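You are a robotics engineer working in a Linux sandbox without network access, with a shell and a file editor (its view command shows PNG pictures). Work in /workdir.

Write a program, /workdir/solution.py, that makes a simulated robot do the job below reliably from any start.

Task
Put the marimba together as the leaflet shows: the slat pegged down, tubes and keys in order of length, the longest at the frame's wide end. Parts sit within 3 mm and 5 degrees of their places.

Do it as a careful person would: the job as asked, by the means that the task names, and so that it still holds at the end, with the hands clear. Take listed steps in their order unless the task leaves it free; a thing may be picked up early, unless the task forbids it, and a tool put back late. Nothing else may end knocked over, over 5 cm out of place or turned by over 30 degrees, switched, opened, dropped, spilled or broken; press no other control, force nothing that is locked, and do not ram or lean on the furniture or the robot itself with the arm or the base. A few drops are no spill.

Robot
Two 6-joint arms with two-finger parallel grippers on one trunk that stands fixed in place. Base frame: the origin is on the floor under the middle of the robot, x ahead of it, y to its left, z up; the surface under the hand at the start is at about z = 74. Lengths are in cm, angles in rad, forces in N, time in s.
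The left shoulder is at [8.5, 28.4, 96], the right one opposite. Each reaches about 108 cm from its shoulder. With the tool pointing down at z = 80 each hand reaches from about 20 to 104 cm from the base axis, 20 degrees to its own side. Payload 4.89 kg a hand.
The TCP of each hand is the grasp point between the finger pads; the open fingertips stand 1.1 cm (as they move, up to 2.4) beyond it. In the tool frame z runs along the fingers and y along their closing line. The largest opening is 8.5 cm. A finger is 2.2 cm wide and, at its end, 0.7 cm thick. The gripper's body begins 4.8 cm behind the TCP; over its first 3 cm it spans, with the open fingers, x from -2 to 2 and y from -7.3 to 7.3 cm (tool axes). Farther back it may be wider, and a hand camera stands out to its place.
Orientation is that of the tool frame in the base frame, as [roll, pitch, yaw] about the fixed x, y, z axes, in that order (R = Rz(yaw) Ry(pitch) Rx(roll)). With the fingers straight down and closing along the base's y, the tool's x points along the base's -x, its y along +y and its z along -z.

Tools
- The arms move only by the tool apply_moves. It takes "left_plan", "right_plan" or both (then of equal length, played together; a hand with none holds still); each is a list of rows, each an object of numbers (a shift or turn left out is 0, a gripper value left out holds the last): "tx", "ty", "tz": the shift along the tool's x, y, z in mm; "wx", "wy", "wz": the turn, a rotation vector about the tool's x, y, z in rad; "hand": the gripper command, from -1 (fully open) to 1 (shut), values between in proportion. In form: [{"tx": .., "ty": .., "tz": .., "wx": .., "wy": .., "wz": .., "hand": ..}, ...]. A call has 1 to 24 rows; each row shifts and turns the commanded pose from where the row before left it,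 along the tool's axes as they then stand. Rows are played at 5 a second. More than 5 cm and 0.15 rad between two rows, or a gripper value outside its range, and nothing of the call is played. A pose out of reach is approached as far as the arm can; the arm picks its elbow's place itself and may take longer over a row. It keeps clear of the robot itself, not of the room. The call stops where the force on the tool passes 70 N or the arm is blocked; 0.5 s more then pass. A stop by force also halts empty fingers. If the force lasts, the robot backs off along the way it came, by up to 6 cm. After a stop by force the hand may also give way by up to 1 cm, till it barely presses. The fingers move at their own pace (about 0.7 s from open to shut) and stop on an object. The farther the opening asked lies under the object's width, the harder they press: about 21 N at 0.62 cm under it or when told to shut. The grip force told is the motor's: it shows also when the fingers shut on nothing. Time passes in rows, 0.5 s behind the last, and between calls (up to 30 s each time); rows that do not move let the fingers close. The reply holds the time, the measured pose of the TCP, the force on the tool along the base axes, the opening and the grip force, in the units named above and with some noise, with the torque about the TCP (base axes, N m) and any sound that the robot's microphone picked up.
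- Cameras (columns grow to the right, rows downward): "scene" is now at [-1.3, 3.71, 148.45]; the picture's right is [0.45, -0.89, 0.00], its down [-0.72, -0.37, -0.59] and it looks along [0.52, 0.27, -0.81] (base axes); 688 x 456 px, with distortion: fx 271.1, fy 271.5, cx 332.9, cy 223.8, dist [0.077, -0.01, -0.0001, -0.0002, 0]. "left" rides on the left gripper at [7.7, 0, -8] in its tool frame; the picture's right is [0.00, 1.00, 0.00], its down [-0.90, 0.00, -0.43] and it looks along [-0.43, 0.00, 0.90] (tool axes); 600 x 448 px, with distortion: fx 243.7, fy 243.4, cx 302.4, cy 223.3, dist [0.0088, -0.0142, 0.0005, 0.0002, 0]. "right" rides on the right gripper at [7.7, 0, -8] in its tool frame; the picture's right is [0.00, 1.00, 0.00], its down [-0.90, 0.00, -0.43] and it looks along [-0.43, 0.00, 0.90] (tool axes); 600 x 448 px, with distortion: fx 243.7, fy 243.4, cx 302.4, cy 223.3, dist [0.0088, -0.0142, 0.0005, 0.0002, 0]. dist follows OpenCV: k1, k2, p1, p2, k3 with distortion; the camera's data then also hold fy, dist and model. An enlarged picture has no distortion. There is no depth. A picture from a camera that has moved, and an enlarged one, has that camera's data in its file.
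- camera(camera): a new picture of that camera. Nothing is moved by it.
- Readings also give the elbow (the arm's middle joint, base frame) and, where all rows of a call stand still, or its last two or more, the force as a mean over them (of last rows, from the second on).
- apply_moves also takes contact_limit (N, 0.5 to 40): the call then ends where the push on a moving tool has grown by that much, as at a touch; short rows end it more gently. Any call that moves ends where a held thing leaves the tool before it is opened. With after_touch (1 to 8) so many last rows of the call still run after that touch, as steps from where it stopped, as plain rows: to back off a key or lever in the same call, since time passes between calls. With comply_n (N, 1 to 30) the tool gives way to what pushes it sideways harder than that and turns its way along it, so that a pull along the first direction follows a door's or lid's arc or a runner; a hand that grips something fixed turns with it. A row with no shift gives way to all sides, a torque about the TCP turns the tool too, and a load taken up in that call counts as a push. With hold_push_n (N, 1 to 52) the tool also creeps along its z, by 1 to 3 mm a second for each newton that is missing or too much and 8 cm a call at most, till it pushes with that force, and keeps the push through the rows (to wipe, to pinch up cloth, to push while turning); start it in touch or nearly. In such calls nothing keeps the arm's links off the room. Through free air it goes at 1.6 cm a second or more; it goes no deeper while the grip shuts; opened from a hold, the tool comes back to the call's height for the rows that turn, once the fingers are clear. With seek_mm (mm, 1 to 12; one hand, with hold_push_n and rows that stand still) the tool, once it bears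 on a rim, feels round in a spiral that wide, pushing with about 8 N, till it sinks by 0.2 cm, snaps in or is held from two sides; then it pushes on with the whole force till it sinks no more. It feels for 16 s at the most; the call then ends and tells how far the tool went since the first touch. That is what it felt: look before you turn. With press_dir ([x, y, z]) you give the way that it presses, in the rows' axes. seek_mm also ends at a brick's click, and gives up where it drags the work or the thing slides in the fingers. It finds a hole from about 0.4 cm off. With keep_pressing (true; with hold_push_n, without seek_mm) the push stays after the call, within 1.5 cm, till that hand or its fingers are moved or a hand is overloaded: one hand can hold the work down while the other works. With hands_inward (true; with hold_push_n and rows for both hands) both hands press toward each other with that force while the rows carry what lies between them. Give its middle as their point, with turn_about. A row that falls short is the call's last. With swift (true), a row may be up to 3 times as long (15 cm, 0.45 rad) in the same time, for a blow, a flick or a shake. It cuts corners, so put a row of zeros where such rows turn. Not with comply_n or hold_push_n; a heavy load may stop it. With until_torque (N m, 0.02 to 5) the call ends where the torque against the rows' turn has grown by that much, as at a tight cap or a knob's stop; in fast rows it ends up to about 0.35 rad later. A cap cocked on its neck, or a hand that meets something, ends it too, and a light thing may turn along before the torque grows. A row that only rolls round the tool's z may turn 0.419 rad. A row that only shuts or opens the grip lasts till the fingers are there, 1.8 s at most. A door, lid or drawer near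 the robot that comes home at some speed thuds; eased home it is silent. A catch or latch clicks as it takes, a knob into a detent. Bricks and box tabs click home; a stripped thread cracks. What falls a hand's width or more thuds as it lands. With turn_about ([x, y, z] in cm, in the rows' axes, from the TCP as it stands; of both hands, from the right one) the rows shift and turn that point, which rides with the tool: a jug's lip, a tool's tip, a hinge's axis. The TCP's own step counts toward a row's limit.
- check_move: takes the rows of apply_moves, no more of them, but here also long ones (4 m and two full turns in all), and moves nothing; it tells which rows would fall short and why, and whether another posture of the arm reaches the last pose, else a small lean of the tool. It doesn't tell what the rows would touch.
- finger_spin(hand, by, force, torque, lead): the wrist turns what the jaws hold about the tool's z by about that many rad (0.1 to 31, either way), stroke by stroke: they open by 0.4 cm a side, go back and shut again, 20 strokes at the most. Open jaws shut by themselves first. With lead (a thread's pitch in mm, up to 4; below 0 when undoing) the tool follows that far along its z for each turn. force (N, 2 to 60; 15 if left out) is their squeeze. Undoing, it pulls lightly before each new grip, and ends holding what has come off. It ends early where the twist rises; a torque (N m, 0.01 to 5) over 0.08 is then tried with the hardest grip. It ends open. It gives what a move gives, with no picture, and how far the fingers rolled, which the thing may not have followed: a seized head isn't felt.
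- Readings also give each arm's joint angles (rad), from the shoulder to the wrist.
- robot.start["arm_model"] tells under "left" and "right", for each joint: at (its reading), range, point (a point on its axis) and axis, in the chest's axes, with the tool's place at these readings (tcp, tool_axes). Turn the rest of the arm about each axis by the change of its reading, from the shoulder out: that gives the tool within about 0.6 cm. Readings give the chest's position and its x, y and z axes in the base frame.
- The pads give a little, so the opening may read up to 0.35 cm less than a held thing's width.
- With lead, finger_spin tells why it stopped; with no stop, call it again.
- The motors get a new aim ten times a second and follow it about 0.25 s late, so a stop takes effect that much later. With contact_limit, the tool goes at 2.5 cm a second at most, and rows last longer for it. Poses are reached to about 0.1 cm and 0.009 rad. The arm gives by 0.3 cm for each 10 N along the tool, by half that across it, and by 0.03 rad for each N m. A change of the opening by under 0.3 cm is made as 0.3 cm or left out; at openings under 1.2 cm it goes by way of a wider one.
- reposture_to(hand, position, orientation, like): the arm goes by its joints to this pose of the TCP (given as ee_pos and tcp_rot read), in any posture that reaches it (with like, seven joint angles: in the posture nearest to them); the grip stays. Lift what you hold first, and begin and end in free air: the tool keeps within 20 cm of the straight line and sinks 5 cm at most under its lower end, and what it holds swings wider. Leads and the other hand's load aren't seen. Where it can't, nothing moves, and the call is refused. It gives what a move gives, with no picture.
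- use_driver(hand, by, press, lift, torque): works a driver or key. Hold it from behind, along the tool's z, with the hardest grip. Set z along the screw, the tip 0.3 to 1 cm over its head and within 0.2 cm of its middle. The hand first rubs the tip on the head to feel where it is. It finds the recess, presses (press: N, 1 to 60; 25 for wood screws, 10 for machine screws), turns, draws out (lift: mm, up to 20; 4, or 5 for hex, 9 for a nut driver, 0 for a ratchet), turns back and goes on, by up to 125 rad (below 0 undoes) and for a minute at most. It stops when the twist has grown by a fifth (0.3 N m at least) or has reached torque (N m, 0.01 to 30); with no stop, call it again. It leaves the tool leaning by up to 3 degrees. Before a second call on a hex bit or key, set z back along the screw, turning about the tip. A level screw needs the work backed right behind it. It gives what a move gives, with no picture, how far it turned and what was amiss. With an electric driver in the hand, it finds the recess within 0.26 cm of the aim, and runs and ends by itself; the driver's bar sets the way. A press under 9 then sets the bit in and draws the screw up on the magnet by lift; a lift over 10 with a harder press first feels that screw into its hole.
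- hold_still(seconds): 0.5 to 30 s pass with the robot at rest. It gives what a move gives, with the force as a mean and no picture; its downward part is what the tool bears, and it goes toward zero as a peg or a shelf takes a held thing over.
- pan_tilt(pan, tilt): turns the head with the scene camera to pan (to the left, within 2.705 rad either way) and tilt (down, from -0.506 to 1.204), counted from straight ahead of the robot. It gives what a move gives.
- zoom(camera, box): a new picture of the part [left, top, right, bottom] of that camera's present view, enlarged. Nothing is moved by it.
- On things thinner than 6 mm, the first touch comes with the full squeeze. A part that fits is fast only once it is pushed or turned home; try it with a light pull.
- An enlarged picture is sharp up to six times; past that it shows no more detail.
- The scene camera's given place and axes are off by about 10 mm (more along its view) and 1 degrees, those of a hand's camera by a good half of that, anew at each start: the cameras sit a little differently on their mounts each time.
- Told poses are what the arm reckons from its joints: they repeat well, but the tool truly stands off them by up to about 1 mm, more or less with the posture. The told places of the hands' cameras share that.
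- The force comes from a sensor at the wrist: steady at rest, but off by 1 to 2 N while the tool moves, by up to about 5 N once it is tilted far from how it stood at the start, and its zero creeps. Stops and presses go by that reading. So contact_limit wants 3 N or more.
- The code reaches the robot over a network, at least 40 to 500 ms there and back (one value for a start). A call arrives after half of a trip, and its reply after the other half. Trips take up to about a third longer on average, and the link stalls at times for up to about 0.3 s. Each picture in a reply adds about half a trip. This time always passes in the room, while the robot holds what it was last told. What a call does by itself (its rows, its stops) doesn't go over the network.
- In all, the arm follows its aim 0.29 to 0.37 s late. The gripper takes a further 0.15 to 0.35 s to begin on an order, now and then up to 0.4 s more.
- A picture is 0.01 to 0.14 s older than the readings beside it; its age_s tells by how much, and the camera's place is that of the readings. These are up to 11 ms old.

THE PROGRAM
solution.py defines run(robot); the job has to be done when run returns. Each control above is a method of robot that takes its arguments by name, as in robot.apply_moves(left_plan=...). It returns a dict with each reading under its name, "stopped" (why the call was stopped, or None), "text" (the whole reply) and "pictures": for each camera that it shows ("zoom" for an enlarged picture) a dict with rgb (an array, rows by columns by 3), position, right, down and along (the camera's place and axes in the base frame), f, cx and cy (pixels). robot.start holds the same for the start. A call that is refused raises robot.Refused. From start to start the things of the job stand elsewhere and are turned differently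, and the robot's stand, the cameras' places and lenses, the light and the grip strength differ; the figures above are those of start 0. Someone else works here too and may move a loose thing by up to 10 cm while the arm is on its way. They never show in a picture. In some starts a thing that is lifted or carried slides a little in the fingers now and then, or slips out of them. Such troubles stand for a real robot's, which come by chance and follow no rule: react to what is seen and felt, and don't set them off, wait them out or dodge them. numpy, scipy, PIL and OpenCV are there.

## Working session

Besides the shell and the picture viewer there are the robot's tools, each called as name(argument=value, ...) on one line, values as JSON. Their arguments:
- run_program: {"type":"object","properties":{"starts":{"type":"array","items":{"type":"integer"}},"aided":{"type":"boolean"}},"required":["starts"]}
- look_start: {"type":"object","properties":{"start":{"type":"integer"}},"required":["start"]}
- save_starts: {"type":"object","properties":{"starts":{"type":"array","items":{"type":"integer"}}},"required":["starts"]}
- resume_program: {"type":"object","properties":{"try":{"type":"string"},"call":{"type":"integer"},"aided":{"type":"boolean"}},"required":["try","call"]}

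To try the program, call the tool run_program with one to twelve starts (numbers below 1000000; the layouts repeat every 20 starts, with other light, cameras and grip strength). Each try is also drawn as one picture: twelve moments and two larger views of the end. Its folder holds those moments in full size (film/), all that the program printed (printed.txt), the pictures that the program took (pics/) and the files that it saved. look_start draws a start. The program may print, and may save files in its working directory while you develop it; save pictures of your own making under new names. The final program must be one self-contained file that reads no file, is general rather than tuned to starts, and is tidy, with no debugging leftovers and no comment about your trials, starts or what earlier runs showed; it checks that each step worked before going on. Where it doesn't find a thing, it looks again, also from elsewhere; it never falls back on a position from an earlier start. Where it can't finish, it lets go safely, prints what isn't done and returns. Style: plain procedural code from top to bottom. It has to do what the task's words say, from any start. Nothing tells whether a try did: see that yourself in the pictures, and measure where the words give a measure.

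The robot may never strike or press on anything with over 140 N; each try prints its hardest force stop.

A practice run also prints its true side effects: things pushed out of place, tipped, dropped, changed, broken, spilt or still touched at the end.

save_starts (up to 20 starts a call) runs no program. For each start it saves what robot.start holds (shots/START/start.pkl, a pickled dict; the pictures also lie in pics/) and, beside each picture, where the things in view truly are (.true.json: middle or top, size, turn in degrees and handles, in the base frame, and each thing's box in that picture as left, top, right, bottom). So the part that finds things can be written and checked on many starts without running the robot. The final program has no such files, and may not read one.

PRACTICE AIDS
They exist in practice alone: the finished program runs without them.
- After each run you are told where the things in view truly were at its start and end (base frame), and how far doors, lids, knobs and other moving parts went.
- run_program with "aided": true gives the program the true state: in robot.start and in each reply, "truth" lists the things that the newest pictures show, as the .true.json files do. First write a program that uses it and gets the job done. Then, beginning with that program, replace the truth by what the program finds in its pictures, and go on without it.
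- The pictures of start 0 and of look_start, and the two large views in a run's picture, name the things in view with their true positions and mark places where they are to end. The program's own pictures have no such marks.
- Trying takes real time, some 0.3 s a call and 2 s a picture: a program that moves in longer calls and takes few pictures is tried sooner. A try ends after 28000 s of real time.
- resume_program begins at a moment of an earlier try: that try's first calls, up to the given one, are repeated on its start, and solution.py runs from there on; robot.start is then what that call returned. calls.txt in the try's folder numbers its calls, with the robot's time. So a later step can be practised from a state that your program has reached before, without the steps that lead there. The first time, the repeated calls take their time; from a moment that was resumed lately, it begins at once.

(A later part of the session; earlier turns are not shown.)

View /workdir/pics/a.jpg

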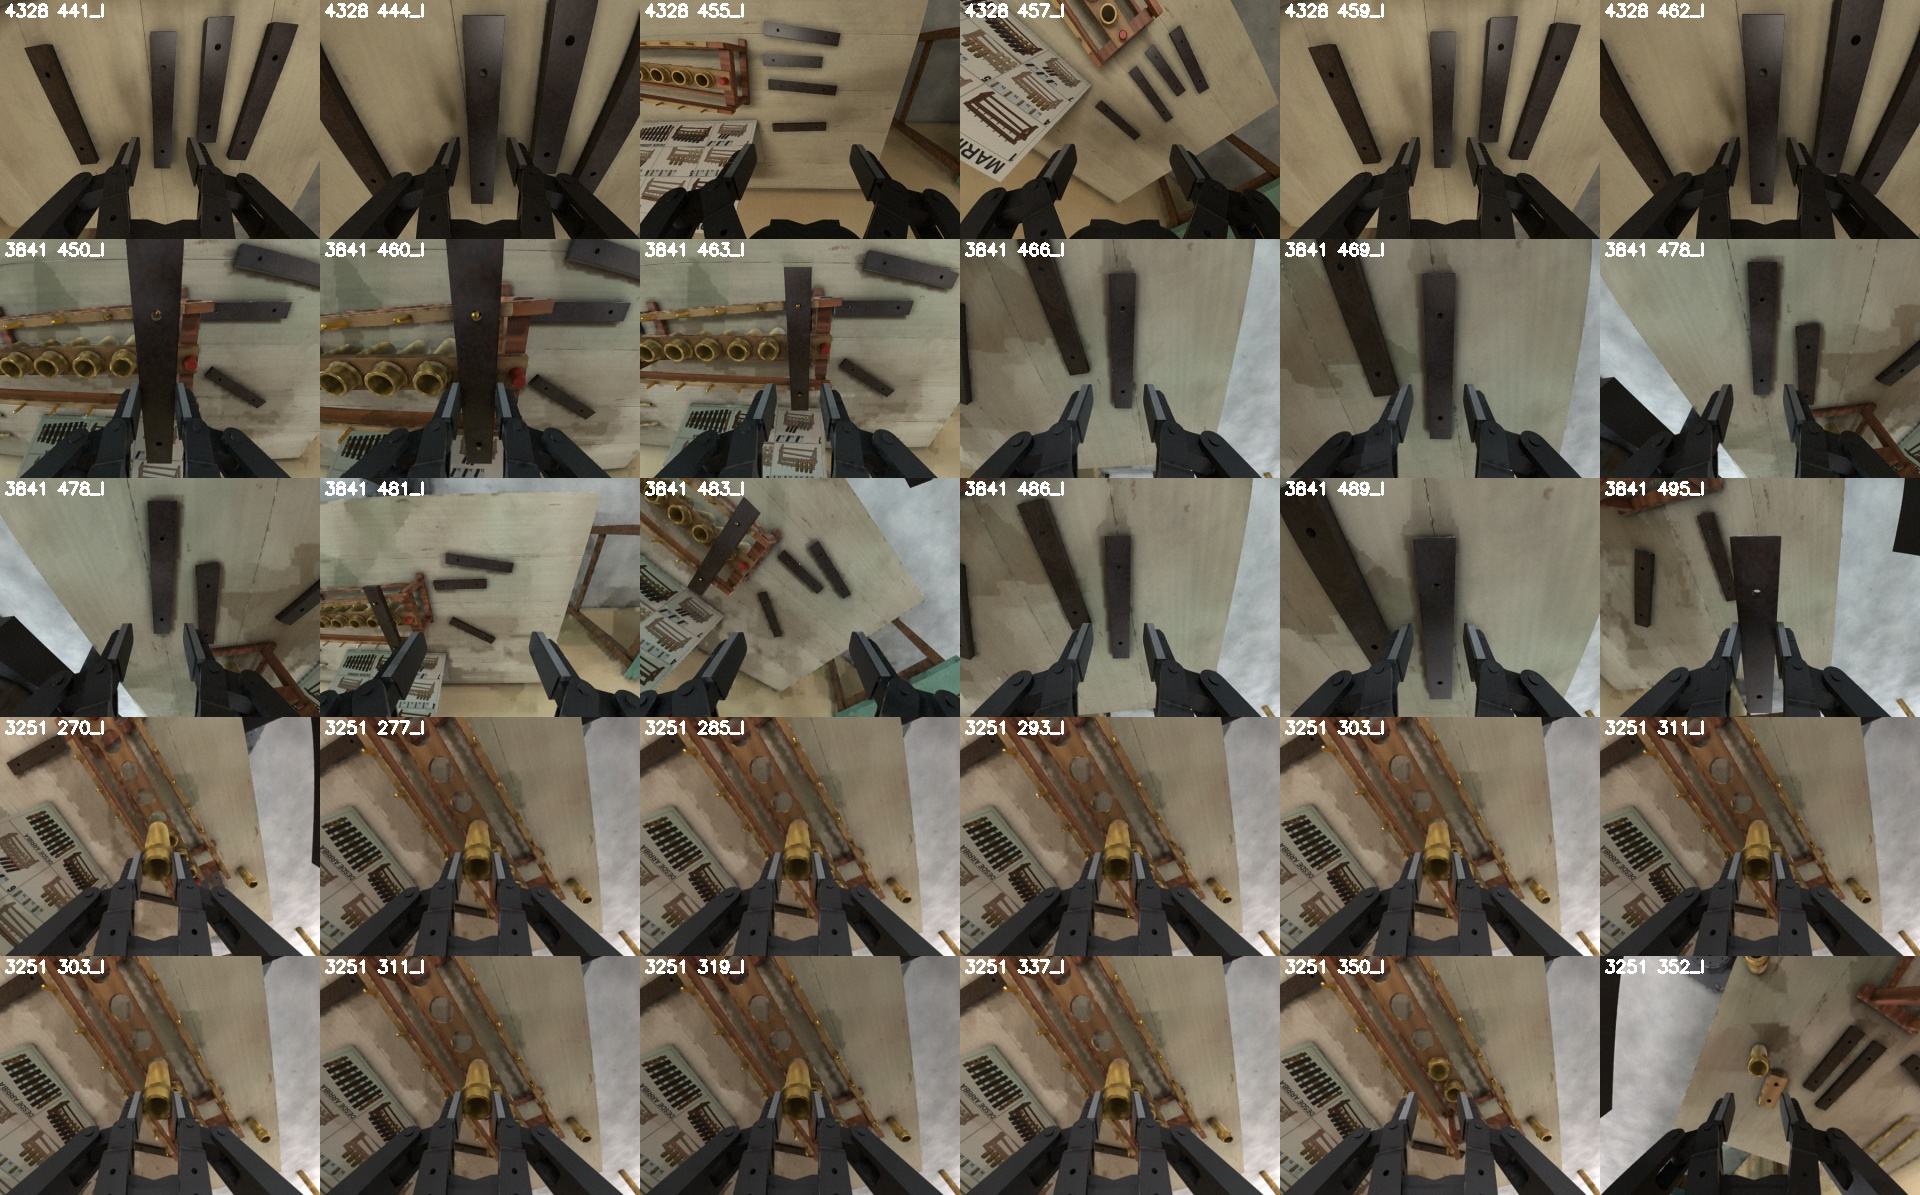

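View /workdir/pics/b.jpg

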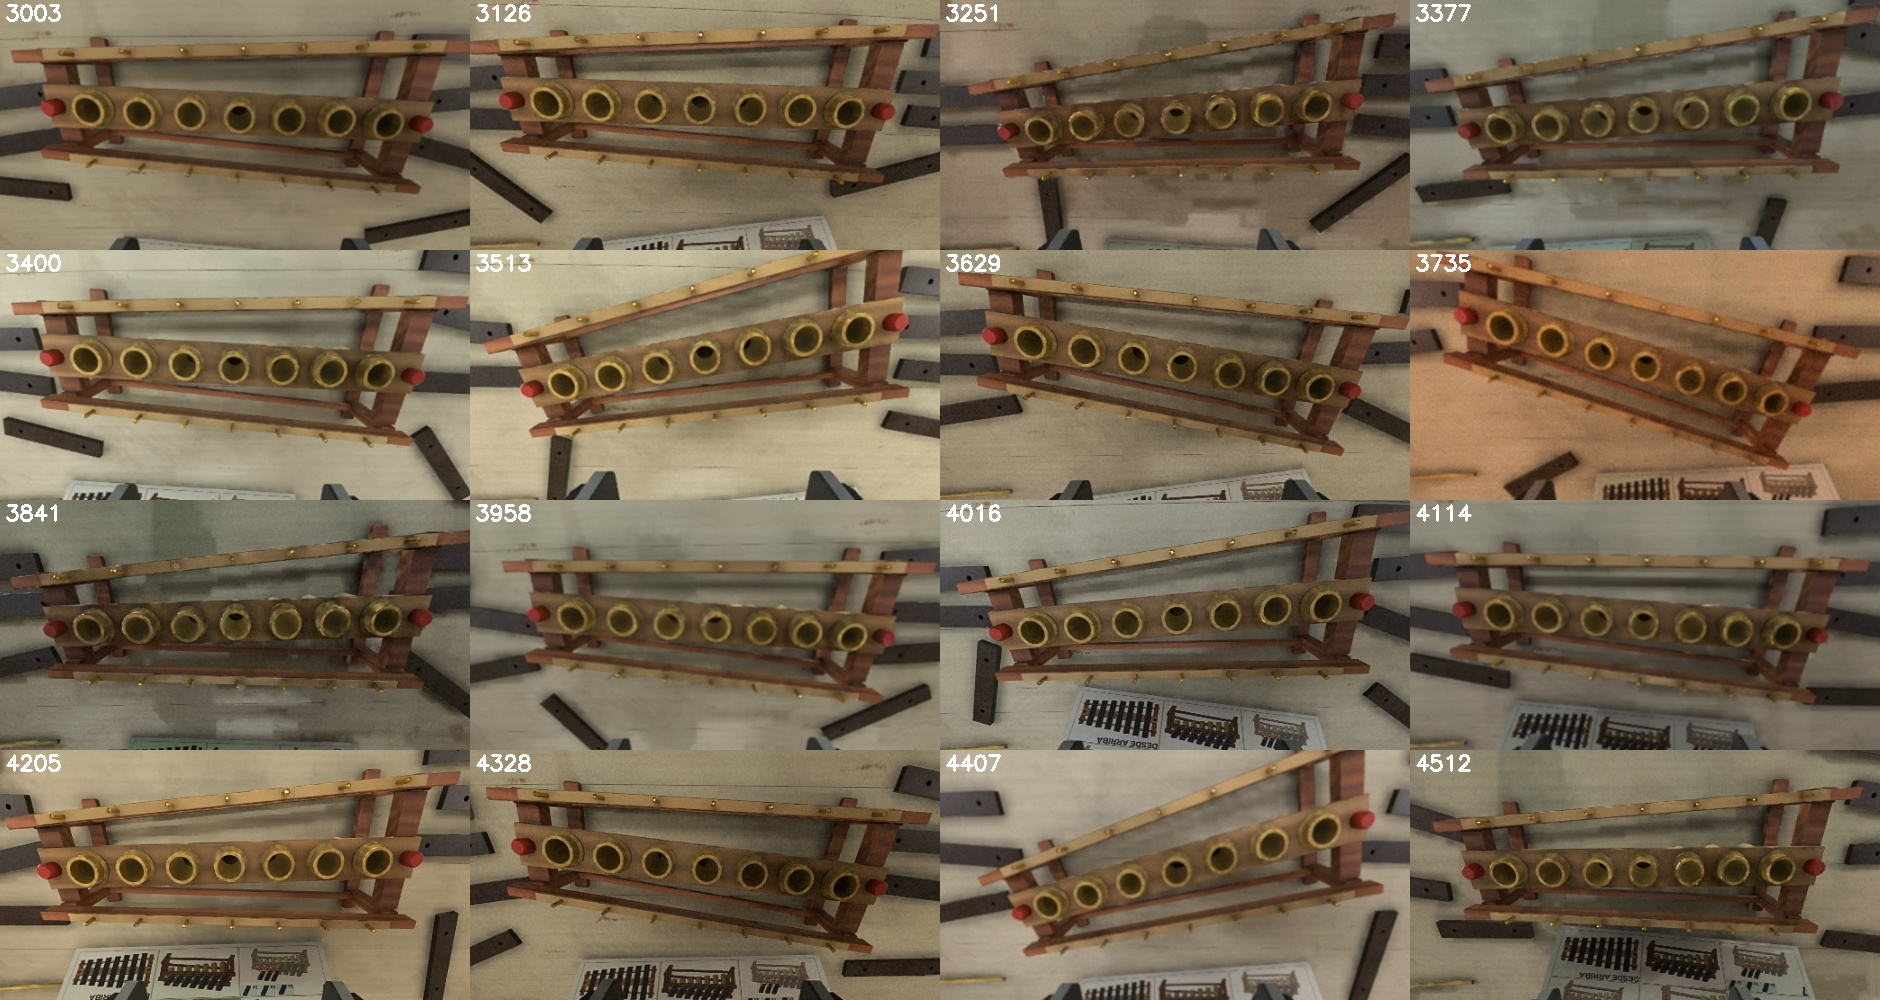

